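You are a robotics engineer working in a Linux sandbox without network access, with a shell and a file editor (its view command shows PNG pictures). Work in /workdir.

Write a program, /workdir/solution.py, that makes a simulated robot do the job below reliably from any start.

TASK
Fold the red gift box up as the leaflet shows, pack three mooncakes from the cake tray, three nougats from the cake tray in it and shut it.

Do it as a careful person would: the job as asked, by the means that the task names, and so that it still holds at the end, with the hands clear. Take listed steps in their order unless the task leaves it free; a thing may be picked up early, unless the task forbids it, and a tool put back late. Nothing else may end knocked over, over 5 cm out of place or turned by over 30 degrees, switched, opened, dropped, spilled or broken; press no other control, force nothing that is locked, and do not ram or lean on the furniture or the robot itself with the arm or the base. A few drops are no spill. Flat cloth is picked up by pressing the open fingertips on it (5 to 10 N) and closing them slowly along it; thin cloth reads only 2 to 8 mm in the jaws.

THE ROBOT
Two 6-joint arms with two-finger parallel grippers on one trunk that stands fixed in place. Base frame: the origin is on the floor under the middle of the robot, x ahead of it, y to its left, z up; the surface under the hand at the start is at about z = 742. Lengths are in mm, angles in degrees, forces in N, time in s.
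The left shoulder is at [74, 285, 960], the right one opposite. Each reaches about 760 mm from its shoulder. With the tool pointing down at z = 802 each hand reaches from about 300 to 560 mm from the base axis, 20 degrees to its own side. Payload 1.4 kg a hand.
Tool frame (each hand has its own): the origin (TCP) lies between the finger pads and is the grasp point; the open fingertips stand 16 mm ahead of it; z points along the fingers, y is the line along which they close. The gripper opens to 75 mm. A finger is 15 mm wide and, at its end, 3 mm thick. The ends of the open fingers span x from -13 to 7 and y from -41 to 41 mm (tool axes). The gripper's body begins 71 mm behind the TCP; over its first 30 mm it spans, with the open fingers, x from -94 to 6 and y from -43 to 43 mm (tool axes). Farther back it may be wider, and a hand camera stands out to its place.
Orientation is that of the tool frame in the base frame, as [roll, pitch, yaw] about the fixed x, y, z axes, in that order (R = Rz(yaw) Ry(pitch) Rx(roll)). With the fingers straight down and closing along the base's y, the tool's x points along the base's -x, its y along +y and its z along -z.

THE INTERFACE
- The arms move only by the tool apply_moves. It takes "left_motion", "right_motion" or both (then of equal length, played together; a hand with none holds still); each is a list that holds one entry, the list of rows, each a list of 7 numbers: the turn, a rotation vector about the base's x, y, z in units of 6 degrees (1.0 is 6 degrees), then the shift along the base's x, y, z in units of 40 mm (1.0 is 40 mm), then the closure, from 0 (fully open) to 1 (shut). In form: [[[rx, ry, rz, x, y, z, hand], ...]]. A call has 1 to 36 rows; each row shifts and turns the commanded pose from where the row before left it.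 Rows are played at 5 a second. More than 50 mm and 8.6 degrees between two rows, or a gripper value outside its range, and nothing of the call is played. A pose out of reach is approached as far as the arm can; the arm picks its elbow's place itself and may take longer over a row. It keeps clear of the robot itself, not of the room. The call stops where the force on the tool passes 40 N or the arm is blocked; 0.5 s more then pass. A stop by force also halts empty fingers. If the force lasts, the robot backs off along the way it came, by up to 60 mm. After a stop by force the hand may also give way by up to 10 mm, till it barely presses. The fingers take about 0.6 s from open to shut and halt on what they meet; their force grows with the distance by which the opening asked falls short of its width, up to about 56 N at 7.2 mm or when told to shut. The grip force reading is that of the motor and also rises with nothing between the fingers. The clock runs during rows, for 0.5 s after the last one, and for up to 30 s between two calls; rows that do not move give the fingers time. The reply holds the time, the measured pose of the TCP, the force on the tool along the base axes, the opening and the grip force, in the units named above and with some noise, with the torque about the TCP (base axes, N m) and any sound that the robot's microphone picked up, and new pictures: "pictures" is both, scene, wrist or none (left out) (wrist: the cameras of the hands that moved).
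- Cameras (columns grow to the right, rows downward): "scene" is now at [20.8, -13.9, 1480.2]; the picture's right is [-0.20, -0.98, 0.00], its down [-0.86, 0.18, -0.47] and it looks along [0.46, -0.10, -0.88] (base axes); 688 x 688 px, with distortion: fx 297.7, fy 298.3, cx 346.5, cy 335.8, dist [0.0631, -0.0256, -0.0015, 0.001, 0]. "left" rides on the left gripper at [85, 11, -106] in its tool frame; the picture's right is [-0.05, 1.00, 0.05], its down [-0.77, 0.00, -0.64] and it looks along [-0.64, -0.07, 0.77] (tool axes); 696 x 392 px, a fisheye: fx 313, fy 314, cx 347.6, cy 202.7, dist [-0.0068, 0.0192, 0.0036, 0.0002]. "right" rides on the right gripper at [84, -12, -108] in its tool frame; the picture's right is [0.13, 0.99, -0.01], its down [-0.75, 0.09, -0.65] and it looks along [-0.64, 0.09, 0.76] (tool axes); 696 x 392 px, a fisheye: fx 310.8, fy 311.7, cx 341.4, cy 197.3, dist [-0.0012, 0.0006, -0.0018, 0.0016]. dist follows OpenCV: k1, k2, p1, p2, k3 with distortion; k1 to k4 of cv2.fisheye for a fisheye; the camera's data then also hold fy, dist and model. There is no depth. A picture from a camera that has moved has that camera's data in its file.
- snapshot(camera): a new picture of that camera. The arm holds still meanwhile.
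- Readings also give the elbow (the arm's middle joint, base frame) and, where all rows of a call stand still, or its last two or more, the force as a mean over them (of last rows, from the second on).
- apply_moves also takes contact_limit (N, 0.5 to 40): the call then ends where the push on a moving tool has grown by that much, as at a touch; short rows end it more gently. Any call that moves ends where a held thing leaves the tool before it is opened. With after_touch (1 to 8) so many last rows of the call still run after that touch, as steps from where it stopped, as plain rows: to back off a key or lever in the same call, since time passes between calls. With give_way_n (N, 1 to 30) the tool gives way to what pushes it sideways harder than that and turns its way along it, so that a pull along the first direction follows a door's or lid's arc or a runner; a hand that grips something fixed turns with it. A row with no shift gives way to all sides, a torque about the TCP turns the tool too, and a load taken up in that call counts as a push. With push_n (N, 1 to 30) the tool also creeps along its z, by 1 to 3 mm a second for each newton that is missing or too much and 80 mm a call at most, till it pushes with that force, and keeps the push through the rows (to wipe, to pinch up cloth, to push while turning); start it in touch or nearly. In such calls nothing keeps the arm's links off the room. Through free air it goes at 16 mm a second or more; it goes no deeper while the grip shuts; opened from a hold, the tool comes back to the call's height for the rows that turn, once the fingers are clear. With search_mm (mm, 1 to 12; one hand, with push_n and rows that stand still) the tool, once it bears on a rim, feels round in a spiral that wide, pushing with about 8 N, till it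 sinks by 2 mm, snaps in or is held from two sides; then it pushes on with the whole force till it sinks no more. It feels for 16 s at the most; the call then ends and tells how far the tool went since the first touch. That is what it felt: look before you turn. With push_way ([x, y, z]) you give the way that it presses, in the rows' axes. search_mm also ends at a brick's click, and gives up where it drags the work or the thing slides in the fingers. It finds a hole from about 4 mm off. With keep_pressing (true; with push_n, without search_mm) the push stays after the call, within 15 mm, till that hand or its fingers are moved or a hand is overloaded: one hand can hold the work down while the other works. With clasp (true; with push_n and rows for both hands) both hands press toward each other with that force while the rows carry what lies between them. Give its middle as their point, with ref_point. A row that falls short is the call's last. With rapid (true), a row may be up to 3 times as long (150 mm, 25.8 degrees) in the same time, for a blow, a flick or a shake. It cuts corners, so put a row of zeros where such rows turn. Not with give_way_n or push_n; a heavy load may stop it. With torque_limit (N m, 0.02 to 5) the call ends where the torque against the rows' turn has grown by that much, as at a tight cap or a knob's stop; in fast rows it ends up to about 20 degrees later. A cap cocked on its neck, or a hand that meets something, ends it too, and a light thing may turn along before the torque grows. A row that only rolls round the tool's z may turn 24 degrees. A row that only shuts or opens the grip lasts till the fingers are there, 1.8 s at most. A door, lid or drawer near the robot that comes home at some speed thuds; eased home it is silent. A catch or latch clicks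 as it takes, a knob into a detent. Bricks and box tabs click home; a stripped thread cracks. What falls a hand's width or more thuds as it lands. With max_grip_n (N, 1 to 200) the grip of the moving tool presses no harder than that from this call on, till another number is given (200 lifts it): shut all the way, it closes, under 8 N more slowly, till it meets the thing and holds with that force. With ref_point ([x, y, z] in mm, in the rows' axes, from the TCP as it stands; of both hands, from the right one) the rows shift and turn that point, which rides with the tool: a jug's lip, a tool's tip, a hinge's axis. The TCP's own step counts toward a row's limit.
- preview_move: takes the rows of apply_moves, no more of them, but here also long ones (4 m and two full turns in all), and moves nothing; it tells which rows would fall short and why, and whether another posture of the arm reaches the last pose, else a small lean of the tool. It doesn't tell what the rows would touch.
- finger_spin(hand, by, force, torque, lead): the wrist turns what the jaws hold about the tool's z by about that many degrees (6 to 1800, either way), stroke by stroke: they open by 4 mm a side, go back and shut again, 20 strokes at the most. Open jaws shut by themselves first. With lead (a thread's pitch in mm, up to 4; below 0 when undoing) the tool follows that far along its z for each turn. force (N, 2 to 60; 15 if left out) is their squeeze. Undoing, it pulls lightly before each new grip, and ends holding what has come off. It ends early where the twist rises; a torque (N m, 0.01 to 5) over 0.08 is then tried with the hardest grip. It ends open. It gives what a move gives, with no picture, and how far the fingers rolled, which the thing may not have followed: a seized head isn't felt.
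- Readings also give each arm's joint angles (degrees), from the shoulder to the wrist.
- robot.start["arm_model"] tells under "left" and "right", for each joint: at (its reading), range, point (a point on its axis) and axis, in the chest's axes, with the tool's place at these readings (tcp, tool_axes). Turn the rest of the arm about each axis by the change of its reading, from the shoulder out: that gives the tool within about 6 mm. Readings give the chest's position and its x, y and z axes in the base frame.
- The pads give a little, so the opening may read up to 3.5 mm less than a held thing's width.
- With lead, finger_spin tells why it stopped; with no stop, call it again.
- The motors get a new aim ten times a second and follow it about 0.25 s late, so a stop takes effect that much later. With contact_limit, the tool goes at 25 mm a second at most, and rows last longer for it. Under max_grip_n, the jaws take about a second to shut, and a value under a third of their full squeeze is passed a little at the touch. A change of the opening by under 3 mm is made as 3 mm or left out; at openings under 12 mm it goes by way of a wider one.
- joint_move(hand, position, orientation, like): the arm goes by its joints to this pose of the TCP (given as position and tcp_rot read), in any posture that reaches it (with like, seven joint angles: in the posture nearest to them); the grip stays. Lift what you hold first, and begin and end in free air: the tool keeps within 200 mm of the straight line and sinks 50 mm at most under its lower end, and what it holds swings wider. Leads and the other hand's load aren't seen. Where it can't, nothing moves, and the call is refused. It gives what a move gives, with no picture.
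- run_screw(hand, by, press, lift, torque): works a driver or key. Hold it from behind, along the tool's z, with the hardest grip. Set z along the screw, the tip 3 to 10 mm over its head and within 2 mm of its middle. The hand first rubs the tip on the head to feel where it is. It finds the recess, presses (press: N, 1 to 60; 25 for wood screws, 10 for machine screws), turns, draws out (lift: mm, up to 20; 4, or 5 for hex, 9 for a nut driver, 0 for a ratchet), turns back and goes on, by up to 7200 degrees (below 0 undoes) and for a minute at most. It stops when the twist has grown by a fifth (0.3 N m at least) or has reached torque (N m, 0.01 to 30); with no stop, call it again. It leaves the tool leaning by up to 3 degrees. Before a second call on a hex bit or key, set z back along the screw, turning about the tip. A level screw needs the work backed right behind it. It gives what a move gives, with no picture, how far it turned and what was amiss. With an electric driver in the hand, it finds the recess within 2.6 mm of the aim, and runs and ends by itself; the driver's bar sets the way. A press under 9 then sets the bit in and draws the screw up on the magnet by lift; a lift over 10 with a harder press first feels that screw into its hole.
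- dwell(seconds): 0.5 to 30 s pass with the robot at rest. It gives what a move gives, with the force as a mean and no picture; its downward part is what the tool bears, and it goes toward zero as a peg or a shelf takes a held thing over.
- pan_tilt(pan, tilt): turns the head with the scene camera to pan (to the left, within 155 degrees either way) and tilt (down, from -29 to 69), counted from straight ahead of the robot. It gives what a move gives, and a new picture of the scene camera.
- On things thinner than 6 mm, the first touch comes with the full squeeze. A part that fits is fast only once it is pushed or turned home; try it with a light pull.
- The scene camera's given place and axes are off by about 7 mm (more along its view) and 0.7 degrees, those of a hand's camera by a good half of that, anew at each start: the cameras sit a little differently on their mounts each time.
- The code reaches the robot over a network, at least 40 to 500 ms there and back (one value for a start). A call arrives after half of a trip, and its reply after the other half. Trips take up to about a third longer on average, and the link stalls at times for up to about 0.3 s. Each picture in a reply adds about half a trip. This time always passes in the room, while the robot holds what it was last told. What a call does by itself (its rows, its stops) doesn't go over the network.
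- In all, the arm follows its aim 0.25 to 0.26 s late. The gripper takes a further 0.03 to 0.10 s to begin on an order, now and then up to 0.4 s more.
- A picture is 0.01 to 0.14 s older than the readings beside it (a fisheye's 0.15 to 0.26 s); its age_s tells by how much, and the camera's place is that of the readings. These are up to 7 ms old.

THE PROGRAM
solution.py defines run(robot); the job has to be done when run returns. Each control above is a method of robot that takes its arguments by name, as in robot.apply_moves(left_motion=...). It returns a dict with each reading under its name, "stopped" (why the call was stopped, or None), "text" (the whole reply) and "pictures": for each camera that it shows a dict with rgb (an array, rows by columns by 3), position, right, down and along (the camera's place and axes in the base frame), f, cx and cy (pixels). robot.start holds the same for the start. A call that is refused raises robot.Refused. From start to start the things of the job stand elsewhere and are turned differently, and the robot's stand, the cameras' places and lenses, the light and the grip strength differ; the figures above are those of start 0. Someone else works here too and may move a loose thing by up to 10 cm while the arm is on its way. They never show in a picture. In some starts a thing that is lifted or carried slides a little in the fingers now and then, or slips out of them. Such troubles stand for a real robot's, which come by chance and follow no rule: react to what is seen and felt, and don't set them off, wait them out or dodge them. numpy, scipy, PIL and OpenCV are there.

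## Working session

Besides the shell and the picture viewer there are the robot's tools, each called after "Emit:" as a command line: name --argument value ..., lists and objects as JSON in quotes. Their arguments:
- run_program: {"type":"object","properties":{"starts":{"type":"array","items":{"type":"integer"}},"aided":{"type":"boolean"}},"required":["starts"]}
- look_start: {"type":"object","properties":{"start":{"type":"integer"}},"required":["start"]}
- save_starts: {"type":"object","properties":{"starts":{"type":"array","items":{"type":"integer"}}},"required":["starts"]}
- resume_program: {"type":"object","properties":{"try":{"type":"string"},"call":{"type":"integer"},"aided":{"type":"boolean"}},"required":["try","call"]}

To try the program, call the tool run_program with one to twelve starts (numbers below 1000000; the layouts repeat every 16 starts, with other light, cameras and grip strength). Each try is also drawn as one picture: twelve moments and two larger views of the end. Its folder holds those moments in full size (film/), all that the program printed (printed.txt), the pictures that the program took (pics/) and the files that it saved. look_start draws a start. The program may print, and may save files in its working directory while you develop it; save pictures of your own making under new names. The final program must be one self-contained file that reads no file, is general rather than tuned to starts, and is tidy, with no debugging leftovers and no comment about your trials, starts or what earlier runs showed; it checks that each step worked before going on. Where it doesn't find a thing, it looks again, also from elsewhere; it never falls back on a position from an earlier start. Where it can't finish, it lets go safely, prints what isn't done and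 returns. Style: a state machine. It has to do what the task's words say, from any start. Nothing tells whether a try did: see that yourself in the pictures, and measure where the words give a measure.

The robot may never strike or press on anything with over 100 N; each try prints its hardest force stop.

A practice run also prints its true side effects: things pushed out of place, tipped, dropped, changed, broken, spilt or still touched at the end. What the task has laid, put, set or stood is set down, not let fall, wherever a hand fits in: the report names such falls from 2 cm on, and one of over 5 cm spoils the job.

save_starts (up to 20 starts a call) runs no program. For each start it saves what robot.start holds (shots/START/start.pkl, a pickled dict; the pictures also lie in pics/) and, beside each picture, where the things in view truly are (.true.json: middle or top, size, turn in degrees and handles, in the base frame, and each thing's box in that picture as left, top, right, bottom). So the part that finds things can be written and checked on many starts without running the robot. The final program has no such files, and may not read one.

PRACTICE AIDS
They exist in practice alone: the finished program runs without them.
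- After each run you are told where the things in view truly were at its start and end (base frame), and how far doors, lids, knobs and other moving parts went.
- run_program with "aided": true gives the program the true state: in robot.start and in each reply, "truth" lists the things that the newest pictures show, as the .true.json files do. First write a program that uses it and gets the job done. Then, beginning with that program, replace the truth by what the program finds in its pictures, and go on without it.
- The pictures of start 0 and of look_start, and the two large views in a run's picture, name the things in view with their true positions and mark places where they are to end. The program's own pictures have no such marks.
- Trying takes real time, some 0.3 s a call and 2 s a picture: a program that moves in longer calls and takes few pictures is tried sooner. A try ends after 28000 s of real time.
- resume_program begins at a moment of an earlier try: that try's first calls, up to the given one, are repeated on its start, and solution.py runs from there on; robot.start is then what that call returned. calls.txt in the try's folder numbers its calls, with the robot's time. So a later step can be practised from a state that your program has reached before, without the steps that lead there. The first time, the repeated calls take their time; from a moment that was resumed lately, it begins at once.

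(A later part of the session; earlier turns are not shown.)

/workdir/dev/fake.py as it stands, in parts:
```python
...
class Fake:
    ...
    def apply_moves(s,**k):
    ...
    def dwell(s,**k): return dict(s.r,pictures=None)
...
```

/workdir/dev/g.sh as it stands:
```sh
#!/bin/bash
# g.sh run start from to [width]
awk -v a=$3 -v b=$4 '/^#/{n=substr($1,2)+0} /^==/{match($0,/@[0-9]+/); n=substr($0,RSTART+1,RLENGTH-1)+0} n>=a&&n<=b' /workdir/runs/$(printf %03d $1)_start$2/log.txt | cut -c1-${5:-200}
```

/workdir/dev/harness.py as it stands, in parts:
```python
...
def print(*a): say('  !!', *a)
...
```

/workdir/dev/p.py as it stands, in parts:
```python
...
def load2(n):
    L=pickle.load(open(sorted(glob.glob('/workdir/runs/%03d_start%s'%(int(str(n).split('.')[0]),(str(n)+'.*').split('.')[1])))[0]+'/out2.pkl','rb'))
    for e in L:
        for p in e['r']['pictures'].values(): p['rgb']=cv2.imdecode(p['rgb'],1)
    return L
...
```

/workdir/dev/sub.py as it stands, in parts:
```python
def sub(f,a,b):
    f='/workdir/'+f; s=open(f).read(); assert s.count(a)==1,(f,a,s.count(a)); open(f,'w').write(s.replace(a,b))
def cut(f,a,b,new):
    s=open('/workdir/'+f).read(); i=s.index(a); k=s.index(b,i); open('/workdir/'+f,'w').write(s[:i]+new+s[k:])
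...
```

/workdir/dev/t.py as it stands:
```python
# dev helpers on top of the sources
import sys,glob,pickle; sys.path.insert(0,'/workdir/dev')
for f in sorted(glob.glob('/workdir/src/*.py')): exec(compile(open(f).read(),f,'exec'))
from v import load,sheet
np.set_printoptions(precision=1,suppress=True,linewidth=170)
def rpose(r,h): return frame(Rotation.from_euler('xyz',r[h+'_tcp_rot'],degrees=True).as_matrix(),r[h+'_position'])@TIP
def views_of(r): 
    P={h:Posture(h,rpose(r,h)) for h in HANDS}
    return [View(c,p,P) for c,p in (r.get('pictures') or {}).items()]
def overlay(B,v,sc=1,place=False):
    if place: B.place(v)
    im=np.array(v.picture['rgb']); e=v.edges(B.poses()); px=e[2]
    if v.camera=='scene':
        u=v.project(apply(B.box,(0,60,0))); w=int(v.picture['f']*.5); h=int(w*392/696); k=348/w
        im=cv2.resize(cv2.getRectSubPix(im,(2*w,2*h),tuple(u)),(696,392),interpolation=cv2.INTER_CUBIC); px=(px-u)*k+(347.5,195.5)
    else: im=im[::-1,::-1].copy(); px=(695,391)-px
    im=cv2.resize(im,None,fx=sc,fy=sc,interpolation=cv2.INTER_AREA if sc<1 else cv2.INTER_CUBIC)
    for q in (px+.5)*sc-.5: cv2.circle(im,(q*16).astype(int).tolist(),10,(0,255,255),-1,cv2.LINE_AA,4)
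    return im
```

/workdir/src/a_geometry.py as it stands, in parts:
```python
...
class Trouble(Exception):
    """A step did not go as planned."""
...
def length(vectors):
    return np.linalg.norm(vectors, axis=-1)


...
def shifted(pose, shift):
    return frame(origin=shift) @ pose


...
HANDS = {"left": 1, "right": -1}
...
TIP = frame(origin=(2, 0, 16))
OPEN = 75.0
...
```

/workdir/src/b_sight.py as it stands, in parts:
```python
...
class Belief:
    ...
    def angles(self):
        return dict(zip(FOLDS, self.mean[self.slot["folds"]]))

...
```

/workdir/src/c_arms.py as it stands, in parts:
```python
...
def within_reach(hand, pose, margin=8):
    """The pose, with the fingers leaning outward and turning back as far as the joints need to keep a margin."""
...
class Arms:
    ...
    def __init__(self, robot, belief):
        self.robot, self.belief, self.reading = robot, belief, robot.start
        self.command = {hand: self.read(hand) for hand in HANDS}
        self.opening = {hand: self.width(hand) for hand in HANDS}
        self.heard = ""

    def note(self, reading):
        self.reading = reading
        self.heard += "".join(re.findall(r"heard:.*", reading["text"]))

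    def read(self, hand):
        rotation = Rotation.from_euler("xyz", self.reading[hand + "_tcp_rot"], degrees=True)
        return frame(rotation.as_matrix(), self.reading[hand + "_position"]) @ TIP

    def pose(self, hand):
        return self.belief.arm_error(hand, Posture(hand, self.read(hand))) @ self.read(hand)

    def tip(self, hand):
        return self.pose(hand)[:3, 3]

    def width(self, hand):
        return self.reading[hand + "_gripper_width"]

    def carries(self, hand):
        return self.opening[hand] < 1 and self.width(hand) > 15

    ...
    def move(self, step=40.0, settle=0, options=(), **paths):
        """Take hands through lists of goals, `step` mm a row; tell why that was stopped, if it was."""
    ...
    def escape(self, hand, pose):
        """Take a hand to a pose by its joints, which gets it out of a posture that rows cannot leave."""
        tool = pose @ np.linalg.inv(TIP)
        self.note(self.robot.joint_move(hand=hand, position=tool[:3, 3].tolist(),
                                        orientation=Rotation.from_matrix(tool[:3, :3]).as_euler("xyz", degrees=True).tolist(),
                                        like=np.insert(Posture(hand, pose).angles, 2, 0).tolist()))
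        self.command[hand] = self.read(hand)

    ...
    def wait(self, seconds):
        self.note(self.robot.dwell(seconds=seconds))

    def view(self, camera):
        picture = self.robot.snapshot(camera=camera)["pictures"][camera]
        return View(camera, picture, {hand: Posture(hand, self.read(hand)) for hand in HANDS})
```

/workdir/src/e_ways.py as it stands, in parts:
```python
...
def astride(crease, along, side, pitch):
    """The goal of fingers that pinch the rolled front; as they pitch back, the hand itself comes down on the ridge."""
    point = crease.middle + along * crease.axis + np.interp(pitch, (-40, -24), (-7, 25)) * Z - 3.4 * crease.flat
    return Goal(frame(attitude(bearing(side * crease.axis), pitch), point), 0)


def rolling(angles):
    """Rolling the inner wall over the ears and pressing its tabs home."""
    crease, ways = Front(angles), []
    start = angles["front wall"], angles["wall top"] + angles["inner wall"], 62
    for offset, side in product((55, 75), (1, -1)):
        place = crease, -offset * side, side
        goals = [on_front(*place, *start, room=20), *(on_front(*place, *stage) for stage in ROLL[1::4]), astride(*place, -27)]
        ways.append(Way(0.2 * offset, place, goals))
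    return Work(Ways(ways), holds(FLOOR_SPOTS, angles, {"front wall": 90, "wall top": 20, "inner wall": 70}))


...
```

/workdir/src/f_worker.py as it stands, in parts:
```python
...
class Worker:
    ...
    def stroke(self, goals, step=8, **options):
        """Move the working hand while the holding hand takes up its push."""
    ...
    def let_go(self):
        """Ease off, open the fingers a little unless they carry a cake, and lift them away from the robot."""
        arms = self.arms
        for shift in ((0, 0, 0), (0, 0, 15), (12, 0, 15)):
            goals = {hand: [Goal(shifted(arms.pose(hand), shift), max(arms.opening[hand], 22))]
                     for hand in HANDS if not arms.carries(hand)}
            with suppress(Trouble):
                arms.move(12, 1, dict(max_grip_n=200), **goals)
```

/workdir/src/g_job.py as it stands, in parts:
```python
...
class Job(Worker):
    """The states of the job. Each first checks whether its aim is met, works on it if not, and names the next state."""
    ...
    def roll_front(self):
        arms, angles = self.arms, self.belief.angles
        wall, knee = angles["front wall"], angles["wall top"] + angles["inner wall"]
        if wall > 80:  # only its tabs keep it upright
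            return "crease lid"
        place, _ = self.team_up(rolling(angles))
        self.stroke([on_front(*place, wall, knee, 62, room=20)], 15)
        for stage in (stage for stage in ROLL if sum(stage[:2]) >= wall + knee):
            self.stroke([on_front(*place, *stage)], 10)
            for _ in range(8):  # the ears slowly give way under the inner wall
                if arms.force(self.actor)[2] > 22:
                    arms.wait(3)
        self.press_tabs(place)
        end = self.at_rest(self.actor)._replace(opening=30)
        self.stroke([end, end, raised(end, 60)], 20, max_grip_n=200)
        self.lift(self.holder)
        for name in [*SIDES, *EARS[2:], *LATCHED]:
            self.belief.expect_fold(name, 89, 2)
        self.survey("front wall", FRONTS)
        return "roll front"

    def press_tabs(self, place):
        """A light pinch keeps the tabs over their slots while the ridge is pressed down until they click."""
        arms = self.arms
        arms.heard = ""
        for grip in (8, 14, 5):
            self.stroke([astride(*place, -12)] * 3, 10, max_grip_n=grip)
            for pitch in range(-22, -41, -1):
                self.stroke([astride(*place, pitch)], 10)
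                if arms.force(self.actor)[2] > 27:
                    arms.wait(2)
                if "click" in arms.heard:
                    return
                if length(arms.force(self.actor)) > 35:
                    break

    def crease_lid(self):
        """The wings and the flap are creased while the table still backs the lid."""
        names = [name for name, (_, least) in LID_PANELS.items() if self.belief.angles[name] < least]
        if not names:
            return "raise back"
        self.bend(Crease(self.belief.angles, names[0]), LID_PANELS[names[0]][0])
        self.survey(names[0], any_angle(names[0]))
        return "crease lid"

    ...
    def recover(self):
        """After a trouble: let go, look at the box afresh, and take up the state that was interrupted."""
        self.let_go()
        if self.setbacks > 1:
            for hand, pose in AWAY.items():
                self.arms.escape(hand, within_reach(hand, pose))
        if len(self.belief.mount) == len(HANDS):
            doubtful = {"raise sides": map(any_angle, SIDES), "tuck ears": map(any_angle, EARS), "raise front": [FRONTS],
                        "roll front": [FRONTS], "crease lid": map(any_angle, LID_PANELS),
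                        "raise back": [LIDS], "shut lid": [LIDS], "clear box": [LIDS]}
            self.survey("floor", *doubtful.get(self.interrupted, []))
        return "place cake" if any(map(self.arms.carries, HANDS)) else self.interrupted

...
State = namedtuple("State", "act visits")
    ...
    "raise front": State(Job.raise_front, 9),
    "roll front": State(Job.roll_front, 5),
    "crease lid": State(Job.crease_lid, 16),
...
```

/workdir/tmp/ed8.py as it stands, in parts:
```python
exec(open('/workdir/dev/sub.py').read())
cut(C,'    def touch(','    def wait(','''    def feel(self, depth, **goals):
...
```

```bash
cd /workdir; f(){ dev/g.sh 100 $1 $2 $3 150 | grep -v -E 'w(0|1)$' ; }; f 50 523 555; grep -E '^#(55[2-5]|59[89]|600|64[4-6]) ' runs/100_start50/log.txt; echo; f 51 577 650 | grep -v -E 'w6[0-9]$';  grep -E '^#(619|62[0-2]|64[5-8]) ' runs/100_start51/log.txt; echo; f 55 666 710| grep -v -E 'w6[0-9]$'; python dev/p.py 100.50 511-513:r 531:r 576:r 622:r -s 0.6; cp tmp/a.png tmp/b.png; python dev/p.py 100.51 579-583:r 597-599:r 624-626:r -s 0.6
```

```text
#523 r[36.6 -350.5 37.3] F(-0 0 -2) w48
== take cake @523 t=1291 cpu=127
#524 r[50.8 38.2 72.2] F(-4 -5 -0) w48 bw=21
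   gl 0.95
   cake m (5,3,0) 49 0.66 e(-8,1,1)
#526 r[46.6 38.5 8.8] F(-3 -2 1) w48
#527 r[45.0 38.0 8.2] F(3 3 -1) w56
#528 r[45.3 37.9 77.1] F(-4 -4 -1) w56
   cake m (-3,2,0) 49 0.81 e(-11,-1,-1)
== place cake @529 t=1304 cpu=128
#530 r[46.6 -344.9 147.6] F(0 -0 0) w75
== take cake @531 t=1310 cpu=128
#532 r[70.1 -269.7 148.5] F(5 1 1) w75
   cake m (-10,7,0) 51 0.59 e(-22,4,-19)
#534 r[158.6 -246.3 83.3] F(-5 0 0) w75
== settle cake @555 t=1352 cpu=129
#552 r[155.5 -248.8 34.2] F(-1 -0 1) w0
#553 r[154.9 -248.1 32.6] F(-0 -0 1) w0
#554 r[155.2 -248.3 30.8] F(0 1 2) w0
#555 r[153.5 -248.6 49.3] F(-1 0 -2) w0
#598 r[153.5 -247.6 33.9] F(-0 0 1) w0
#599 r[153.2 -247.5 31.5] F(6 0 -1) w0
#600 r[152.7 -248.1 51.1] F(7 0 -1) w0
#644 r[154.7 -247.0 34.3] F(1 0 1) w0
#645 r[154.3 -247.1 32.6] F(1 0 0) w0
#646 r[153.7 -247.1 51.3] F(-0 -0 -2) w0

#577 l[-398.9 597.8 258.6] F(1 2 2) w74 r[-233.6 -631.2 259.1] F(-0 -1 0) w73
   tray (522,-332,-1)(201,262) 0.69 e(18,17) mmmnnn
== find cakes @579 t=1137 cpu=114
#580 r[11.5 -303.2 150.1] F(-3 0 -1) w73
#582 r[79.2 -335.9 53.8] F(1 0 -0) w73
   cake n (-0,-3,0) 53 0.72 e(22,-11,-20)
  !! take cake: the fingers did not close on the cake
== take cake @588 t=1161 cpu=114
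#592 l[-112.0 145.7 158.5] F(-3 1 0) w74 r[-67.5 -170.4 157.8] F(1 0 0) w74
   sv 0.94 (446,-26,-8)e(10,10,-1,1) wt=90(80) iw=90(99) rbe=127(88)
== recover @595 t=1171 cpu=115
#596 l[-399.4 596.6 259.3] F(0 -1 -1) w74
#597 r[24.6 -289.7 148.5] F(-1 -0 0) w74
== take cake @598 t=1181 cpu=115
#599 r[-6.4 -373.6 148.3] F(2 0 1) w74
   cake n (-17,6,0) 43 0.53 e(3,16,15)
#601 r[73.7 -383.8 82.4] F(-0 0 -1) w74
== settle cake @622 t=1209 cpu=116
#623 r[12.4 -309.0 147.3] F(4 -1 0) w75
== take cake @624 t=1214 cpu=116
#625 r[-25.0 -326.9 148.2] F(3 -0 0) w75
   cake n (-12,7,0) 42 0.51 e(7,6,-44)
#627 r[62.4 -322.1 83.4] F(-4 -1 -1) w75
== settle cake @648 t=1243 cpu=117
#649 r[12.5 -309.9 147.5] F(4 -1 1) w75
#619 r[75.0 -386.1 34.8] F(-3 1 0) w0
#620 r[75.3 -386.4 33.3] F(-2 2 0) w0
#621 r[76.0 -386.6 32.1] F(-3 2 0) w0
#622 r[76.0 -386.3 51.1] F(1 0 -2) w0
#645 r[61.9 -322.0 35.1] F(-2 0 -0) w0
#646 r[62.7 -322.5 33.5] F(-1 1 1) w0
#647 r[62.5 -321.8 32.7] F(-0 -0 1) w0
#648 r[63.1 -323.1 51.9] F(0 2 -2) w0

#667 r[147.2 -383.4 5.5] F(2 -0 0) w48
#668 r[145.2 -382.2 35.2] F(3 -0 -2) w48
== take cake @668 t=1389 cpu=204
#669 r[51.8 38.4 72.5] F(-5 -4 -1) w48 bw=24
   gl 0.99
   cake m (-0,-1,0) 49 0.72 e(11,-21,-8)
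#671 r[51.1 36.8 7.1] F(-3 -3 -0) w48
#672 r[49.9 34.9 5.6] F(3 4 -1) w56
#673 r[49.8 35.1 74.3] F(1 0 -2) w56
   cake m (-1,-0,0) 49 0.68 e(10,-18,-2)
== place cake @674 t=1399 cpu=205
#675 r[10.0 -349.8 147.1] F(-2 0 -1) w74
#677 r[153.5 -265.4 50.4] F(-4 -0 -0) w74
   cake n (-0,14,0) 52 1.02 e(-5,-23,-2)
== take cake @678 t=1408 cpu=206
#679 l[-381.3 568.8 264.2] F(-0 -1 -0) w75 r[-160.6 -651.7 265.7] F(-0 0 -0) w74
   tray (449,-369,125)(187,285) 0.61 e(-11,-20) mmnnn
== find cakes @681 t=1417 cpu=210
#682 r[14.9 -343.2 147.8] F(-3 -0 -1) w74
== take cake @683 t=1424 cpu=211
#684 r[52.9 -277.7 148.6] F(-2 -1 -1) w74
   cake n (-17,2,0) 45 0.61 e(-21,-27,-20)
#686 r[133.9 -259.1 83.6] F(-4 -0 -1) w74
== settle cake @707 t=1455 cpu=211
#708 r[9.2 -345.2 147.7] F(3 -1 0) w75
#710 r[98.1 -313.5 52.3] F(-2 -0 1) w75
   cake m (-1,2,0) 49 0.89 e(-9,-19,-5)
```

```bash
cd /workdir; cp -r src tmp/src_ctx13; cat > tmp/ed.py <<'EOF'
exec(open('dev/sub.py').read())
sub(C,'''        self.command = {hand: self.read(hand) for hand in HANDS}
        self.opening = {hand''','''        self.command = self.read_both()
        self.opening = {hand''')
sub(C,'''    def pose(self, hand):''','''    def read_both(self):
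        return {hand: self.read(hand) for hand in HANDS}

    def pose(self, hand):''')
sub(C,'''                self.command = {hand: self.read(hand) for hand in HANDS}
''','''                self.command = self.read_both()
''')
sub(C,'''        self.note(self.robot.dwell(seconds=seconds))
''','''        self.note(self.robot.dwell(seconds=seconds))
        if self.reading["stopped"]:
            self.command = self.read_both()
            raise Trouble(self.reading["stopped"])
''')
sub(C,'''        tool = pose @ np.linalg.inv(TIP)
        self.note(self.robot.joint_move(''','''        if not self.carries(hand):
            self.opening[hand] = max(self.opening[hand], 40)
            self.robot.apply_moves(**{hand + "_motion": [[[0] * 6 + [float(1 - self.opening[hand] / OPEN)]] * 3]})
        tool = pose @ np.linalg.inv(TIP)
        self.note(self.robot.joint_move(''')
sub(W,'''        for shift in ((0, 0, 0), (0, 0, 15), (12, 0, 15)):''','''        for shift in ((0, 0, 0), (0, 0, 15), (12, 0, 15)):''')
sub(W,'''            with suppress(Trouble):
                arms.move(12, 1, dict(max_grip_n=200), **goals)
''','''            try:
                arms.move(12, 1, dict(max_grip_n=200), **goals)
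            except Trouble:
                arms.command = arms.read_both()
''')
sub(J,'''                self.arms.escape(hand, within_reach(hand, pose))
''','''                if self.arms.tip(hand)[2] < self.headroom:
                    self.arms.escape(hand, within_reach(hand, shifted(self.arms.pose(hand), 100 * Z)))
                self.arms.escape(hand, within_reach(hand, pose))
''')
sub(J,'''        if wall > 80:  # only its tabs keep it upright
''','''        if wall > 80 and "click" in arms.heard:
''')
sub(J,'''if sum(stage[:2]) >= wall + knee):''','''if sum(stage[:2]) >= min(wall + knee, 236)):''')
cut(J,'''    def press_tabs(self, place):''','''    def crease_lid(self):''','''    def press_tabs(self, place):
        """A pinch brings the tabs over their slots; then the ridge is pressed down, and slowly gives way until they click."""
        arms, hand, pitch = self.arms, self.actor, -21
        arms.heard = ""
        for grip in (8, 16, 30, 50):
            self.stroke([astride(*place, -12)] * 4, 10, max_grip_n=grip)
            if grip > 8:
                arms.wait(4)
            if arms.width(hand) < 12.5 - 0.04 * grip:
                break
        self.stroke([astride(*place, pitch)] * 3, 10, max_grip_n=min(grip, 10))
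        for attempt in range(28):
            force = length(arms.force(hand))
            if force < 33 and pitch > -40:
                pitch -= 1 if force < 27 else 0.5
                self.stroke([astride(*place, pitch)], 10, max_grip_n=min(grip, 10 if attempt < 18 else 4))
            if force > 27:
                arms.wait(2)
            if "click" in arms.heard or arms.width(hand) > 16:
                return

''')
EOF
python tmp/ed.py; grep -n 'suppress' src/*.py; sed -n '/def roll_front/,/def crease_lid/p' src/g_job.py; cat dev/sub.py
```

```text
src/a_geometry.py:9:from contextlib import suppress
    def roll_front(self):
        arms, angles = self.arms, self.belief.angles
        wall, knee = angles["front wall"], angles["wall top"] + angles["inner wall"]
        if wall > 80 and "click" in arms.heard:
            return "crease lid"
        place, _ = self.team_up(rolling(angles))
        self.stroke([on_front(*place, wall, knee, 62, room=20)], 15)
        for stage in (stage for stage in ROLL if sum(stage[:2]) >= min(wall + knee, 236)):
            self.stroke([on_front(*place, *stage)], 10)
            for _ in range(8):  # the ears slowly give way under the inner wall
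                if arms.force(self.actor)[2] > 22:
                    arms.wait(3)
        self.press_tabs(place)
        end = self.at_rest(self.actor)._replace(opening=30)
        self.stroke([end, end, raised(end, 60)], 20, max_grip_n=200)
        self.lift(self.holder)
        for name in [*SIDES, *EARS[2:], *LATCHED]:
            self.belief.expect_fold(name, 89, 2)
        self.survey("front wall", FRONTS)
        return "roll front"

    def press_tabs(self, place):
        """A pinch brings the tabs over their slots; then the ridge is pressed down, and slowly gives way until they click."""
        arms, hand, pitch = self.arms, self.actor, -21
        arms.heard = ""
        for grip in (8, 16, 30, 50):
            self.stroke([astride(*place, -12)] * 4, 10, max_grip_n=grip)
            if grip > 8:
                arms.wait(4)
            if arms.width(hand) < 12.5 - 0.04 * grip:
                break
        self.stroke([astride(*place, pitch)] * 3, 10, max_grip_n=min(grip, 10))
        for attempt in range(28):
            force = length(arms.force(hand))
            if force < 33 and pitch > -40:
                pitch -= 1 if force < 27 else 0.5
                self.stroke([astride(*place, pitch)], 10, max_grip_n=min(grip, 10 if attempt < 18 else 4))
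            if force > 27:
                arms.wait(2)
            if "click" in arms.heard or arms.width(hand) > 16:
                return

    def crease_lid(self):
def sub(f,a,b):
    f='/workdir/'+f; s=open(f).read(); assert s.count(a)==1,(f,a,s.count(a)); open(f,'w').write(s.replace(a,b))
def cut(f,a,b,new):
    s=open('/workdir/'+f).read(); i=s.index(a); k=s.index(b,i); open('/workdir/'+f,'w').write(s[:i]+new+s[k:])
W='src/f_worker.py'; J='src/g_job.py'; T='src/bb_things.py'; E_='src/e_ways.py'; C='src/c_arms.py'; G='src/a_geometry.py'; S='src/b_sight.py'; P='src/d_plan.py'
```

```bash
cd /workdir; grep -h -E '^#[0-9]+ !stopped' runs/*/log.txt | cut -c1-120 | head; cat > tmp/ed.py <<'EOF'
exec(open('dev/sub.py').read())
sub(G,'from contextlib import suppress\n','')
sub(J,'''        wall, knee = angles["front wall"], angles["wall top"] + angles["inner wall"]
        if wall > 80 and "click" in arms.heard:
''','''        wall, knee = roll_start(angles)
        if wall > 80 and ("click" in arms.heard or self.visits[self.state] > 4):
''')
sub(J,'''>= min(wall + knee, 236)):''','''>= wall + knee):''')
sub(J,'''State(Job.roll_front, 5)''','''State(Job.roll_front, 7)''')
sub(E_,'''def rolling(angles):''','''def roll_start(angles):
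    """The angles of the front wall and of its knee at which the fingers come down on it."""
    return angles["front wall"], min(angles["wall top"] + angles["inner wall"], 190 - angles["front wall"])


def rolling(angles):''')
sub(E_,'''    start = angles["front wall"], angles["wall top"] + angles["inner wall"], 62
''','''    start = *roll_start(angles), 62
''')
EOF
python tmp/ed.py; grep -n -i 'click\|stopped' dev/fake.py; python --version; for a in "55 481 513" "66 671 688" "66 202 386" "62 28 50" "56 352 468"; do echo "--- $a"; dev/g.sh 100 $a 330 | grep -E '!|^==|ways|sv |tray' ; done
```

```text
#392 !stopped (right hand): the force on the tool passed its limit at 42 N (the readings are from after the stop); the c
31:        return dict(s.r,pictures=None,text='heard: click' if j.state=='roll front' and 'press_tabs' in names and j.arms.pose(j.actor)[2,2]>-.88 else '')
Python 3.13.15
--- 55 481 513
  !! crease lid: the fingertips found nothing to bear on
== crease lid @485 t=1006 cpu=154
#489 l[33.2 213.2 116.7] F(-3 1 -0) w29 r[-103.5 23.6 128.4] F(2 3 -0) w72 !left hand out of reach, approached as far as the arm can: row 10 (row 10: joint 4 at its end (1 is at the shoulder); short by 5.0 mm and 8.0 degrees)
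   sv 0.99 (438,-69,8)e(2,-15,1,-2) wt=90(81)
  !! recover: a hand fell short of its goal
== recover @489 t=1013 cpu=154
   sv 1.00 (443,-70,8)e(7,-16,1,-2) wt=90(81)
== recover @498 t=1027 cpu=156
   ways r(5,1,9,6,72)11 l(38,224)26
#506 l[40.3 226.0 -0.4] F(1 -0 15) w0 !left hand out of reach, approached as far as the arm can: row 7 (row 7: the arm would meet the other arm; short by 5.0 mm and 1.0 degrees)
  !! crease lid: a hand fell short of its goal
== crease lid @506 t=1048 cpu=163
#508 l[32.9 224.7 21.5] F(6 0 -2) w23 r[-106.3 224.4 83.3] F(-0 -3 -0) w72 !right hand out of reach, approached as far as the arm can: row 2 (row 2: the arm would meet the other arm; short by 3.0 mm and 0.0 degrees)
#509 l[39.7 223.8 30.3] F(-5 -0 1) w23 r[-104.5 224.6 86.4] F(-3 -5 -1) w72 !right hand out of reach, approached as far as the arm can: row 1 (row 1: the arm would meet the other arm; short by 9.0 mm and 0.0 degrees)
   sv 0.99 (445,-70,8)e(7,-15,2,-2) wt=90(81)
== recover @513 t=1059 cpu=164
--- 66 671 688
#675 l[50.7 163.2 160.7] F(4 -4 0) w49 r[-39.3 -62.7 18.2] F(-2 -2 1) w0 !left hand out of reach, approached as far as the arm can: row 3 (row 3: the arm would meet the other arm; short by 15.0 mm and 0.0 degrees) lbe=81
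   sv 0.81 (405,-0,-10)e(-9,2,1,-0) bw=27(-0) rfe=113(90) rbe=124(93)
  !! raise back: a hand fell short of its goal
== raise back @675 t=1532 cpu=179
#676 l[47.2 164.0 161.3] F(-2 2 -0) w45 r[-40.0 -63.7 18.2] F(1 1 0) w22 !stopped in row 3 (left hand): the arm was blocked (arm near the other arm); the commanded pose is now the measured one
#679 l[60.6 167.9 189.8] F(-3 3 -1) w45 r[-29.1 -61.8 54.4] F(0 0 -1) w22 !right hand out of reach, approached as far as the arm can: row 1 (row 1: the arm would meet the other arm; short by 30.0 mm and 0.0 degrees)
   sv 0.81 (405,-0,-10)e(-9,2,1,-0) bw=27(-0) rfe=113(90) rbe=124(93)
  !! recover: a hand fell short of its goal
== recover @679 t=1537 cpu=179
#681 l[61.7 169.1 197.2] F(-3 1 -2) w45 r[-28.6 -61.3 68.7] F(0 0 -2) w22 !right hand out of reach, approached as far as the arm can: row 1 (row 1: the arm would meet the other arm; short by 4.0 mm and 0.0 degrees)
   sv 0.90 (405,-2,-10)e(-9,0,0,-0) bw=17(21) rfe=113(90) rbe=123(93)
== recover @688 t=1552 cpu=181
--- 66 202 386
== tuck ears @202 t=496 cpu=68
   ways r26 l(-38,62)0
   sv 0.98 (404,156,13)e(-9,0,2,0) lfe=82(80) rbe=126(97)
== tuck ears @224 t=544 cpu=76
   ways l(0,66)0
   sv 0.96 (423,-40,13)e(-9,2,2,1) rbe=126(96)
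   ways r26 l(38,62)26
   sv 0.94 (433,-38,11)e(-9,-1,2,0) rfe=11 rbe=127(97)
== tuck ears @259 t=630 cpu=88
   ways r26 l(38,62)14
   sv 0.92 (446,-7,15)e(-10,-1,2,0) rfe=50 rbe=127(94)
== tuck ears @278 t=676 cpu=93
   ways l(0,66)0
   sv 0.96 (403,2,16)e(-10,-0,2,1) rbe=127(94)
   ways r26 l(38,62)26
   sv 0.93 (410,10,15)e(-10,-1,2,-0) rbe=127(93)
== tuck ears @312 t=757 cpu=105
   ways r26 l(38,62)26
   sv 0.93 (419,15,13)e(-10,-1,2,0) rbe=125(90)
== tuck ears @331 t=803 cpu=111
   ways r26 l(38,62)26
   sv 0.93 (430,20,14)e(-10,-2,2,0) rbe=123(87)
== tuck ears @350 t=852 cpu=120
   ways l(0,250)0 r(0,-55)0
   sv 0.93 (392,-32,-10)e(-11,-1,2,1) rbe=123(87)
   ways r14 l(38,62)26
   sv 0.95 (403,-32,-12)e(-11,-1,1,1) rfe=114(85) rbe=124(87)
== tuck ears @386 t=936 cpu=136
--- 62 28 50
   tray (401,-264,65)(212,292) 0.67 e(3,-1) mmmnnn
== find tray @30 t=62 cpu=7
   tray (393,-274,65)(201,286) 0.42 e(-5,-11) mmmnnn
   tray (407,-280,64)(196,292) 0.28 e(9,-17) mmmnnn
   tray (419,-489,64)(196,292) 0.28 e(21,-226) mnn
  !! clear tray: the tray is not in sight
== clear tray @43 t=98 cpu=16
   sv 1.00 (392,237,180)e(8,-3,2,-0)
== recover @50 t=111 cpu=16
--- 56 352 468
== roll front @352 t=871 cpu=231
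   ways l(0,40)0
   sv 0.99 (398,-26,7)e(-4,8,3,2)
   ways r(-7,1,9,6,72)11 l(38,224)14
   sv 1.00 (394,-25,8)e(-3,7,2,2)
== crease lid @395 t=988 cpu=257
   ways r(-7,1,9,6,72)11 l(38,224)14
   sv 1.00 (394,-23,8)e(-3,7,2,2)
== crease lid @424 t=1067 cpu=272
   ways l(0,40)0
   sv 0.99 (398,-27,8)e(-3,9,2,2)
   ways r(-7,1,9,6,72)11 l(38,224)14
   sv 0.99 (399,-27,8)e(-3,8,2,2) llw=93
== crease lid @468 t=1196 cpu=308
```

```bash
cd /workdir; for a in "66 244 256" "66 265 275" "66 299 309"; do dev/g.sh 100 $a 200 | grep '^#' | sed -E 's/ rgb=\(([0-9]+),(-?[0-9]+),[0-9]+,(-?[0-9]+),(-?[0-9]+)\)/ B\1,\2,\3,\4/' ; echo; done; grep -n -A32 '^def on_ear' src/e_ways.py | cut -d- -f2-; python dev/p.py 100.66 257-259:rs 276-278:r 310-312:r -s 0.9
```

```text
#244 l[35.4 63.2 2.5] F(-2 0 0) w0
#245 l[35.6 63.8 1.7] F(-4 3 6) w0
#246 l[31.9 70.3 -4.6] F(-0 -2 18) w0
#247 l[31.9 70.2 -4.5] F(-1 -2 18) w0 r[110.0 -153.3 25.2] F(-3 -0 1) w0
#248 l[29.4 68.0 -4.2] F(3 1 18) w0 r[82.2 -133.8 29.1] F(4 -4 1) w0 B443,-37,11,0 rfe=26 rs=77
#249 l[31.6 69.0 -3.3] F(2 -1 15) w0 r[68.6 -83.8 31.8] F(-7 -2 1) w0 rfe=10 rs=76
#250 l[30.2 69.2 -4.2] F(3 -2 17) w0 r[79.6 -50.8 32.6] F(-4 -2 0) w0
#252 l[31.2 70.2 -4.4] F(1 -1 18) w0 r[140.9 -57.6 32.7] F(3 1 0) w0 ls=80
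#253 l[31.8 70.5 -4.1] F(1 -1 19) w0 r[120.3 -57.2 32.8] F(10 1 -1) w0 rs=92
#254 l[31.4 70.1 -4.7] F(0 -0 23) w0 r[127.5 -58.2 66.7] F(-5 -1 -2) w0 rs=80
#255 l[32.3 69.3 15.3] F(4 -2 -2) w0 B442,-37,11,0
#256 l[23.7 89.9 158.1] F(3 -1 1) w75 r[-46.0 -220.9 156.3] F(3 1 0) w75

#265 l[33.3 60.5 12.9] F(-0 -7 17) w0 B452,-33,9,0
#266 l[33.2 60.7 12.8] F(0 -6 17) w0 r[99.2 -153.8 24.1] F(0 0 2) w0 B452,-32,9,0 rbe=97
#267 l[32.5 62.3 12.5] F(1 -3 16) w0 r[78.7 -121.2 30.6] F(5 -0 -1) w0 B453,-31,10,1 rfe=41 bw=1
#268 l[33.3 66.1 12.3] F(2 -4 16) w0 r[67.3 -87.6 29.6] F(-4 -4 1) w0 B454,-28,11,1 rfe=79
#269 l[21.8 86.7 0.1] F(-2 1 7) w0 r[79.3 -60.0 29.4] F(-7 -4 1) w0 B456,-6,15,0 rfe=84 bw=0 rbe=94
#270 rfe=86
#271 l[21.9 87.3 0.2] F(1 -1 7) w0 r[141.1 -61.7 34.4] F(3 1 1) w0 B455,-6,15,0 rfe=49 rs=91
#272 l[23.0 87.3 -0.2] F(-4 0 9) w0 r[103.0 -60.2 30.2] F(11 3 -2) w0 rfe=68 rs=90
#273 l[22.3 87.7 -0.1] F(0 -2 9) w0 r[129.1 -58.7 66.2] F(-3 -1 -1) w0 rfe=49
#274 l[23.1 87.1 19.5] F(-2 0 -2) w0 B456,-6,15,0 rs=80
#275 l[19.4 89.7 157.2] F(-0 1 -1) w75 r[-43.3 -224.6 156.4] F(4 -0 0) w75

#299 l[40.2 60.9 29.6] F(3 -4 14) w0 B425,-1,14,0
#300 l[40.1 61.0 29.5] F(2 -4 15) w0 r[70.4 -131.0 31.5] F(3 1 1) w0
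#301 l[40.2 62.6 29.7] F(2 -3 16) w0 r[70.3 -100.9 31.0] F(4 -0 0) w0 B424,0,14,0 rfe=76
#302 l[39.3 66.5 29.1] F(1 -1 20) w0 r[73.0 -91.7 30.0] F(-2 -8 1) w0 B425,4,15,0 rfe=82
#303 l[37.0 70.9 28.1] F(2 2 22) w0 r[79.4 -83.0 29.7] F(0 -12 5) w0 B426,10,17,0 rfe=83
#304 rfe=84 lbe=80
#305 l[37.2 71.4 27.8] F(0 0 22) w0 r[141.3 -60.3 33.8] F(-10 -4 1) w0
#306 l[37.4 71.2 28.4] F(-2 1 25) w0 r[120.6 -61.3 33.5] F(1 0 -0) w0 B421,11,15,0 rfe=83
#307 l[35.1 71.6 27.6] F(0 2 25) w0 r[129.6 -60.0 66.2] F(-3 -1 -1) w0 B420,11,15,0
#308 l[35.3 69.9 47.2] F(1 -0 -2) w0 rbe=93 rfe=49 rs=80
#309 l[32.0 92.3 157.6] F(2 -2 1) w75 r[-54.1 -214.8 156.5] F(-0 1 -0) w75

115:def on_ear(crease, rotation, angle, room=0):
    """The goal of shut fingers that turn an ear in; they first push on its end, which does not tip the side over."""
    radius, behind, thrust = (np.interp(angle, (0, 20, 45, 90, 135), table)
                              for table in ((65, 64, 60, 42, 42), (0, 2, 6, 7, 11), (2, 4, 2.5, 0, 0)))
    point = (crease.middle + 14 * crease.axis * np.sign(crease.axis[2]) + radius * crease.radial(angle)
             - behind * crease.onward(angle) + room * crease.flat)
    return peg(rotation, point, (crease.push(angle, radius) - thrust * crease.radial(angle)) * (room == 0))


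def on_side(ear, rotation, room):
    """The goal of shut fingers that push the side with this ear upright."""
    signs = np.sign(ear.middle)
    return peg(rotation, signs * (113 + room, 62, 50), -2 * signs * X * (room == 0))


def tucking(angles, name, target):
    """Turning an ear in and righting its side."""
    crease, ways = Crease(angles, name), []
    for (lean, tilt), slant in product(LEANS, (60, 85, 240, 265)):
        rotation = tilt @ attitude(bearing(crease.radial(slant)))
        goals = [on_ear(crease, rotation, angles[name], 9), *(on_ear(crease, rotation, angle) for angle in (20, 70, target)),
                 on_side(crease, rotation, 28)]
        ways.append(Way(0.5 * lean + 40 * max(rotation[2, 0], 0), rotation, goals))
    return Work(Ways(ways), holds(FLOOR_SPOTS, angles, {name: 90}, {name: target}))


def on_front(crease, along, side, wall, knee, opening, inward=0.0, down=0.0, lean=0, room=0):
    """The goal of fingers that roll the front up: the inner one pushes the inner wall over, the outer one backs the wall."""
    angle = wall + knee
    point = crease.edge(angle, wall) + along * crease.axis - 14 * crease.radial(max(angle, 90)) - CARD / 2 * crease.onward(angle)
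    point += (np.interp(angle, (90, 170, 200), (5, 3, 0)) + opening / 2 + room) * crease.flat
    rotation = turn(crease.axis, -lean) @ attitude(bearing(side * crease.axis))
    return Goal(frame(rotation, point), opening, -inward * crease.flat - down * Z)
```

```bash
cd /workdir; dev/g.sh 100 66 260 265 170;  dev/g.sh 100 66 294 299 170; python - <<'EOF'
import sys; sys.argv=['x']
exec(open('dev/p.py').read())
L=load2('100.66')
for e in L:
    if e['n'] in (245,246,260,263,264,265,269,297,298,299): print(e['n'],e['r'].get('left_joint angles'),e['r'].get('left_tcp_rot'),e['r']['left_torque'])
EOF
```

```text
#260 l[38.6 60.6 70.1] F(-0 -0 1) w0 r[98.2 -153.3 71.9] F(-0 -0 1) w0
   gl 0.90
   ways r26 l(38,62)14
#263 l[34.6 54.2 15.6] F(-7 3 15) w0 rgb=(451,-34,738,9,0) rbe=98 rs=92
#264 l[34.6 54.6 14.8] F(-3 -0 19) w0
#265 l[33.3 60.5 12.9] F(-0 -7 17) w0 rgb=(452,-33,738,9,0)
#294 l[37.7 61.5 72.0] F(0 0 1) w0 r[70.5 -131.1 71.6] F(-0 0 1) w0
   gl 0.90
   ways r26 l(38,62)26
#297 l[39.6 40.1 33.5] F(-3 6 24) w0 rgb=(432,-16,738,16,0) rs=92
#298 l[38.9 40.4 32.8] F(-4 5 26) w0
#299 l[40.2 60.9 29.6] F(3 -4 14) w0 rgb=(425,-1,739,14,0)
245 [29.2, 41.1, 0.0, 109.9, 1.7, 88.2, 89.1] [-152.6, -1.2, -120.8] [0.03, -0.01, 0.02]
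246 [28.9, 41.5, 0.0, 110.3, 2.5, 88.3, 89.1] [-154.2, -1.1, -120.5] [-0.01, -0.08, 0.01]
260 [27.9, 41.2, 0.0, 86.1, 36.0, 87.9, 86.0] [-163.2, -0.9, -122.3] [0.02, 0.04, -0.02]
263 [28.0, 47.2, 0.0, 89.8, 26.1, 85.6, 86.1] [-162.8, -3.1, -122.9] [0.37, -0.18, 0.07]
264 [27.9, 47.3, 0.0, 89.9, 26.0, 85.5, 86.1] [-162.9, -3.2, -122.9] [0.57, -0.15, 0.14]
265 [27.9, 47.1, 0.0, 90.1, 26.8, 86.8, 85.4] [-163.8, -1.8, -123.2] [0.41, -0.17, -0.08]
269 [27.8, 47.5, 0.0, 91.0, 31.2, 90.5, 85.3] [-169.7, 1.4, -122.3] [0.04, -0.17, 0.04]
297 [17.0, 41.6, 0.0, 108.6, 8.8, 60.3, 83.0] [-153.1, -24.6, -125.6] [0.44, -0.05, 0.08]
298 [16.9, 41.6, 0.0, 109.1, 8.1, 59.9, 83.0] [-152.8, -24.8, -125.7] [0.44, -0.1, 0.2]
299 [17.6, 38.6, 0.0, 109.0, 14.8, 69.2, 82.8] [-158.9, -17.3, -121.4] [0.03, -0.05, -0.07]
```

View /workdir/tmp/a.png

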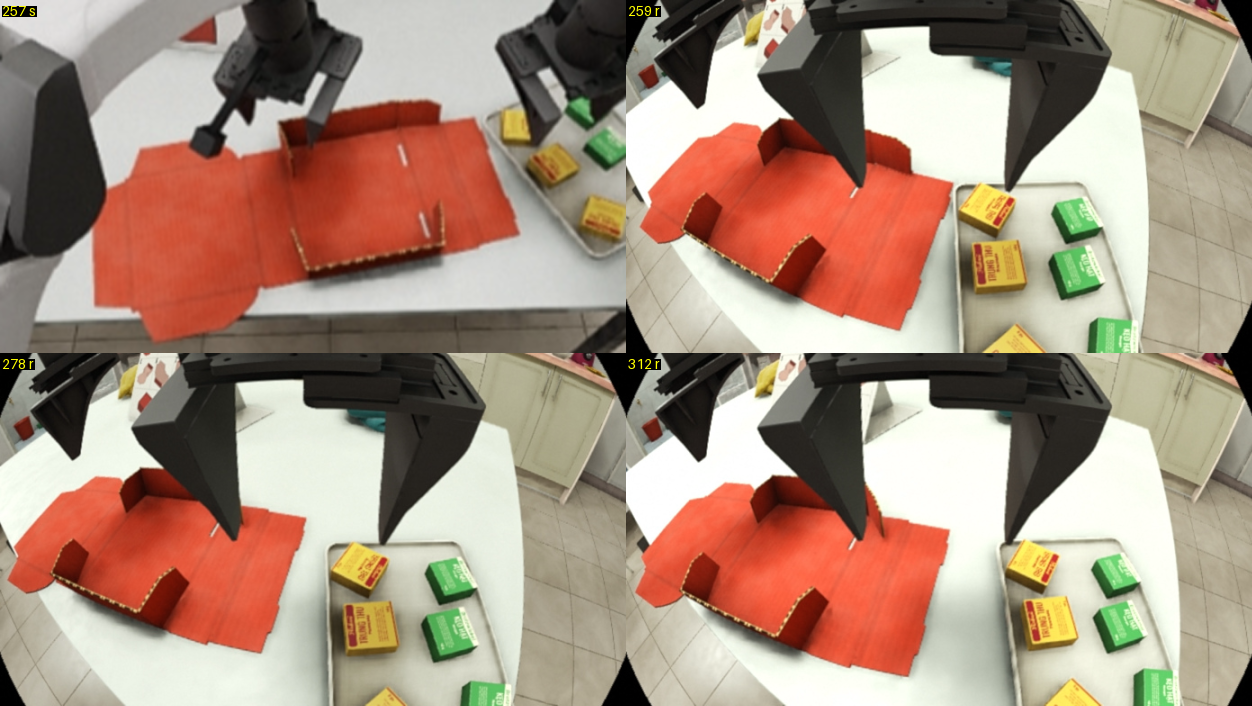

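```bash
cd /workdir; sed -n '/^class Belief/,$p' src/b_sight.py; sed -n '/def cover/,/^class Belief/p' src/b_sight.py; python dev/p.py 100.66 257-259 -o -s 0.9
```

```text
class Belief:
    """A Kalman filter over the box's pose and creases and over the errors of arms and cameras."""

    SPREAD = {
        "box": [30, 30, 10, 5],
        "folds": [0.2] * len(FOLDS),
        "scene": [5, 5, 9, 0.7, 0.7, 0.7],
        **{hand: [1.0, 1.0, 1.0, 2.5, 2.5, 2.5] for hand in HANDS},
        **{hand + " sag": [0.01, 0.1, 0.1, 0.7, 0.7, 0.01] for hand in HANDS},
        **{hand + " camera": [0.4, 0.4, 0.4, 0.4, 0.4, 0.4] for hand in HANDS},
    }
    PLAY = np.array([0.15, 0.1, 0.1, 0.4, 0.4, 0.4])

    def __init__(self):
        ends = np.cumsum([len(spread) for spread in self.SPREAD.values()])
        self.slot = {key: np.arange(end - len(self.SPREAD[key]), end) for key, end in zip(self.SPREAD, ends)}
        self.mean = np.zeros(ends[-1])
        self.mean[2] = TABLE_HEIGHT
        self.covariance = np.diag(np.concatenate(list(self.SPREAD.values())) ** 2.0)
        self.mount, self.play = {}, dict.fromkeys(("scene", *HANDS), 0)

    @property
    def box(self):
        *origin, yaw = self.mean[self.slot["box"]]
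        return frame(turn(Z, yaw), origin)

    @property
    def angles(self):
        return dict(zip(FOLDS, self.mean[self.slot["folds"]]))

    def poses(self, angles=()):
        return panel_poses(self.box, {**self.angles, **dict(angles)})

    def expect_box(self, pose, spread):
        slot = self.slot["box"][[0, 1, 3]]
        self.mean[slot] = *pose[:2, 3], bearing(pose[:, 0])
        self.covariance[slot, slot] += (spread * np.array([1, 1, 0.4])) ** 2

    def expect_fold(self, name, angle, spread=6):
        index = self.slot["folds"][FOLDS.index(name)]
        self.mean[index] = angle
        self.covariance[index, :] = self.covariance[:, index] = 0
        self.covariance[index, index] = spread ** 2

    def loosen(self, spread):
        """Allow for the box having shifted and its bent creases having crept."""
        slot = self.slot["folds"]
        self.covariance[slot, slot] += (spread * np.where(self.mean[slot] > 15, 0.4, 0.1)) ** 2
        self.expect_box(self.box, spread)

    def arm_error(self, hand, posture):
        """The motion from where a hand is read to where it is."""
        sag = self.mean[self.slot[hand + " sag"]] * posture.weight()
        return posture.displacement(self.mean[self.slot[hand]] + sag + self.play[hand])

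    def find_mount(self, view):
        """Find how a hand camera sits from its open fingertips; tell whether they were seen."""
        hand = view.postures[view.camera].pose
        tips, roots = np.array([[(2, y, -1.8) for y in (-38.7, 38.7)], [(-3, y, -30) for y in (-41, 41)]])
        seen = [view.fingertip(*apply(hand, pair)) for pair in zip(tips, roots)]
        fit = least_squares(lambda shift: (view.project(apply(hand, tips - shift)) - seen).ravel(), np.zeros(3))
        if length(fit.x) < 20 and abs(fit.fun).max() < 1.5:
            self.mount[view.camera] = fit.x
        return view.camera in self.mount

    def place(self, view):
        """Put a view's camera where it is believed to be."""
        if view.camera == "scene":
            error, anchor = self.mean[self.slot["scene"]], view.given
            view.anchor = view.pose = anchor @ frame(turn(error[3:], 1), error[:3])
        else:
            error, posture = self.mean[self.slot[view.camera + " camera"]], view.postures[view.camera]
            view.anchor = self.arm_error(view.camera, posture) @ posture.pose
            mount = frame(turn(error[3:], 1), error[:3] + self.mount[view.camera])
            view.pose = view.anchor @ mount @ np.linalg.inv(posture.pose) @ view.given
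        return view

    def locate(self, view, turns=(0,)):
        """Find the box again in a picture of the scene, if it has gone elsewhere."""
        box = self.box
        pose = self.place(view).find_card(self.angles, box, turns)
        if pose is not box:
            self.expect_box(pose, 15)

    def explain(self, views, spread, choices=()):
        """Fit the box and each choice of its states to pictures, from ever other guesses; tell whether they agree."""
        mean, covariance = self.mean, self.covariance
        for guess in ({}, *(state for states in choices[:1] for state in states[::len(states) // 6])):
            self.mean, self.covariance = mean.copy(), covariance.copy()
            for name, angle in guess.items():
                self.expect_fold(name, angle)
            self.locate(views[0])
            self.loosen(spread)
            doubt = self.covariance
            for states in choices:
                self.update(views)
                self.covariance = doubt
                self.find_folds(views, states)
            if self.update(views) > 0.7:
                return True
        self.mean, self.covariance = mean, covariance
        return False

    def find_folds(self, views, states):
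        """Set creases to that of the states at which the box's outline and edges fit the pictures best."""
        moving = [name for name in PANELS if any(carried_by(fold, name) for fold in states[0])]
        marks = np.isin(MARK_PANEL, [list(PANELS).index(name) for name in moving])
        trials = [self.poses(state) for state in states]
        scores = np.array([-3.0 * sum(abs(state[name] - self.angles[name]) for name in state) for state in states])
        for view in map(self.place, views):
            votes = view.card * (1 - cv2.dilate(view.cover(trials[0], set(PANELS) - set(moving)), disc(2)))
            votes /= view.scale(apply(trials[0][moving[0]], PANELS[moving[0]].hinge)) ** 2
            for number, poses in enumerate(trials):
                scores[number] += (votes * view.cover(poses, moving)).sum() + 40 * view.stripes(poses, marks)
        for name, angle in states[scores.argmax()].items():
            self.expect_fold(name, angle, 3)

    def sensitivity(self, view, poses, edges):
        """How far each edge moves in a picture with each number of the state, and with the joints' play."""
        panel, points, pixels, across = edges
        shift = ((view.project(points + 0.1 * np.eye(3)[:, None]) - pixels) * across).sum(2).T * 10

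        def turning(centres, axes):
            return np.radians(np.cross(points, shift) @ axes.T + shift @ np.cross(centres, axes).T)

        rows, play = np.zeros((len(points), len(self.mean))), np.zeros((len(points), 6))
        rows[:, self.slot["box"]] = np.c_[shift, turning(self.box[:3, 3], Z[None])]
        hinges = np.array([apply(poses[name], PANELS[name].hinge) for name in FOLDS])
        axes = np.array([poses[name][:3, :3] @ np.cross(PANELS[name].outward, Z) for name in FOLDS])
        rows[:, self.slot["folds"]] = turning(hinges, axes) * CARRIES[panel]
        camera = -np.c_[shift @ view.anchor[:3, :3], turning(view.anchor[:3, 3], view.anchor[:3, :3].T)]
        if view.camera == "scene":
            rows[:, self.slot["scene"]] = camera
        else:
            posture = view.postures[view.camera]
            play = -turning(posture.points, posture.axes)
            rows[:, self.slot[view.camera]] = play
            rows[:, self.slot[view.camera + " sag"]] = play * posture.weight()
            rows[:, self.slot[view.camera + " camera"]] = camera
        return rows, play

    def update(self, views):
        """Fit the model's edges to pictures, searching ever more narrowly; tell what share of them was found."""
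        size = len(self.mean)
        prior = np.r_[self.mean, np.zeros(6 * len(views))]
        spread = np.diag(np.r_[np.zeros(size), np.tile(self.PLAY ** 2, len(views))])
        spread[:size, :size] = self.covariance
        state, stiffness = prior.copy(), np.linalg.inv(spread)
        for width in (2.5, 1.8, 1.2, 0.8, 0.5, 0.3, 0.15, 0, 0):
            poses = self.poses()
            information, pull, matches = stiffness.copy(), stiffness @ (prior - state), [False]
            for number, view in enumerate(views):
                own = slice(size + 6 * number, size + 6 * number + 6)
                self.play[view.camera] = state[own]
                edges = self.place(view).edges(poses)
                _, points, pixels, across = edges
                if len(points) < 10:
                    continue
                scale = view.scale(points)
                rows = np.zeros((len(pixels), len(state)))
                rows[:, :size], rows[:, own] = self.sensitivity(view, poses, edges)
                reach = np.clip(width * np.sqrt(((rows @ spread) * rows).sum(1)), 2 + scale, 60)
                shares = np.linspace(-1, 1, 81)
                steps = view.steps(pixels, across, reach[:, None] * shares)
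                best = (steps / (1 + shares ** 2)).argmax(1)
                found = (steps.max(1) > 0.05) & (abs(shares[best]) < 1)
                miss = reach * shares[best]
                weight = found / (1 + (3 * shares[best]) ** 2) / (4 + 4 * scale ** 2 + reach ** 2 / 4)
                information += (rows.T * weight) @ rows
                pull += rows.T @ (weight * miss)
                matches += list(found)
            state += np.linalg.solve(information, pull)
            self.mean = state[:size].copy()
        self.covariance = np.linalg.inv(information)[:size, :size]
        return np.mean(matches)


    def cover(self, poses, names):
        """The pixels that these panels cover."""
        mask = np.zeros(self.redness.shape, np.uint8)
        for name in names:
            outline = self.project(apply(poses[name], MARK_PLACE[MARK_PANEL == list(PANELS).index(name)]))
            cv2.fillPoly(mask, [outline.round().astype(np.int32)], 1)
        return mask

    def marks(self, poses, chosen=slice(None)):
        """Those marks that no panel hides; they are backed if card shows beyond them, and cut if a raised cut edge shows."""
        stack = np.array(list(poses.values()))
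        panel, eye = MARK_PANEL[chosen], self.pose[:3, 3]
        rotation = stack[panel, :3, :3]
        points = np.einsum("nij,nj->ni", rotation, MARK_PLACE[chosen]) + stack[panel, :3, 3]
        outward = np.einsum("nij,nj->ni", rotation, MARK_NORMAL[chosen])
        covered, backed = np.zeros((2, len(points)), bool)
        for index, (pose, (starts, _, normals)) in enumerate(zip(stack, BORDERS)):
            origin = (eye - pose[:3, 3]) @ pose[:3, :3]
            rays = np.array([points - eye, points + 4 * outward - eye]) @ pose[:3, :3]
            share = -origin[2] / (rays[..., 2] + 1e-9)
            outside = ((origin + share[..., None] * rays) @ normals.T - (starts * normals).sum(1)).max(2)
            met = (share > 0) & (panel != index)
            covered |= met[0] & (outside[0] < 3) & (share[0] < 1)
            backed |= met[1] & (outside[1] < 1)
        cut = MARK_CUT[chosen] & (points[:, 2] > stack[0, 2, 3] + 8)
        cut &= dot(outward, unit(eye - points)) * CARD * self.scale(points) > 0.7
        return Marks(*(column[~covered] for column in (panel, points, outward, rotation[:, :, 2], backed, cut)))

    def edges(self, poses):
        """Those marks at which red should end in this picture: panel, point, pixel and direction."""
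        panel, points, outward, face, backed, cut = self.marks(poses)
        facing = dot(face, unit(self.pose[:3, 3] - points))
        points = points + scaled(np.sign(facing) * CARD / 2, face)
        pixels, along, beyond = self.project(np.array([points, points + np.cross(face, outward), points + outward]))
        across = unit(along - pixels)[:, ::-1] * (1, -1)
        across = scaled(np.sign(dot(across, beyond - pixels)), across)
        keep = (~backed | cut) & (abs(facing) > 0.12) & (sample(self.bare, pixels) > 0.99)
        return panel[keep], points[keep], pixels[keep], across[keep]

    def stripes(self, poses, chosen):
        """The votes of those marks at which a cut edge should show its corrugation."""
        _, points, outward, face, _, cut = self.marks(poses, chosen)
        aside = unit(np.cross(np.cross(face, outward), self.pose[:3, 3] - points))
        along, across = np.meshgrid(np.linspace(-7, 7, 8), (-2.5, 0, 2.5), indexing="ij")
        pixels = self.project((points + scaled(along[..., None], np.cross(face, outward)) + scaled(across[..., None], aside))[:, :, cut])
        changes = np.diff(sample(self.redness, pixels), axis=0)
        ripple = (abs(changes).sum(0) - abs(changes.sum(0))).max(0)
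        return np.minimum(ripple / 0.04 - 1, 1) @ sample(self.bare, pixels).min((0, 1))

    def steps(self, pixels, across, offsets):
        """How sharply red ends at each offset from each pixel."""
        line = pixels[:, None] + offsets[..., None] * across[:, None]
        before, after = line - 1.2 * across[:, None], line + 1.2 * across[:, None]
        inside = sample(self.redness, before)
        return (inside - sample(self.redness, after)) * (inside > 0.12) * (sample(self.bare, after) > 0.99)


class Belief:
```

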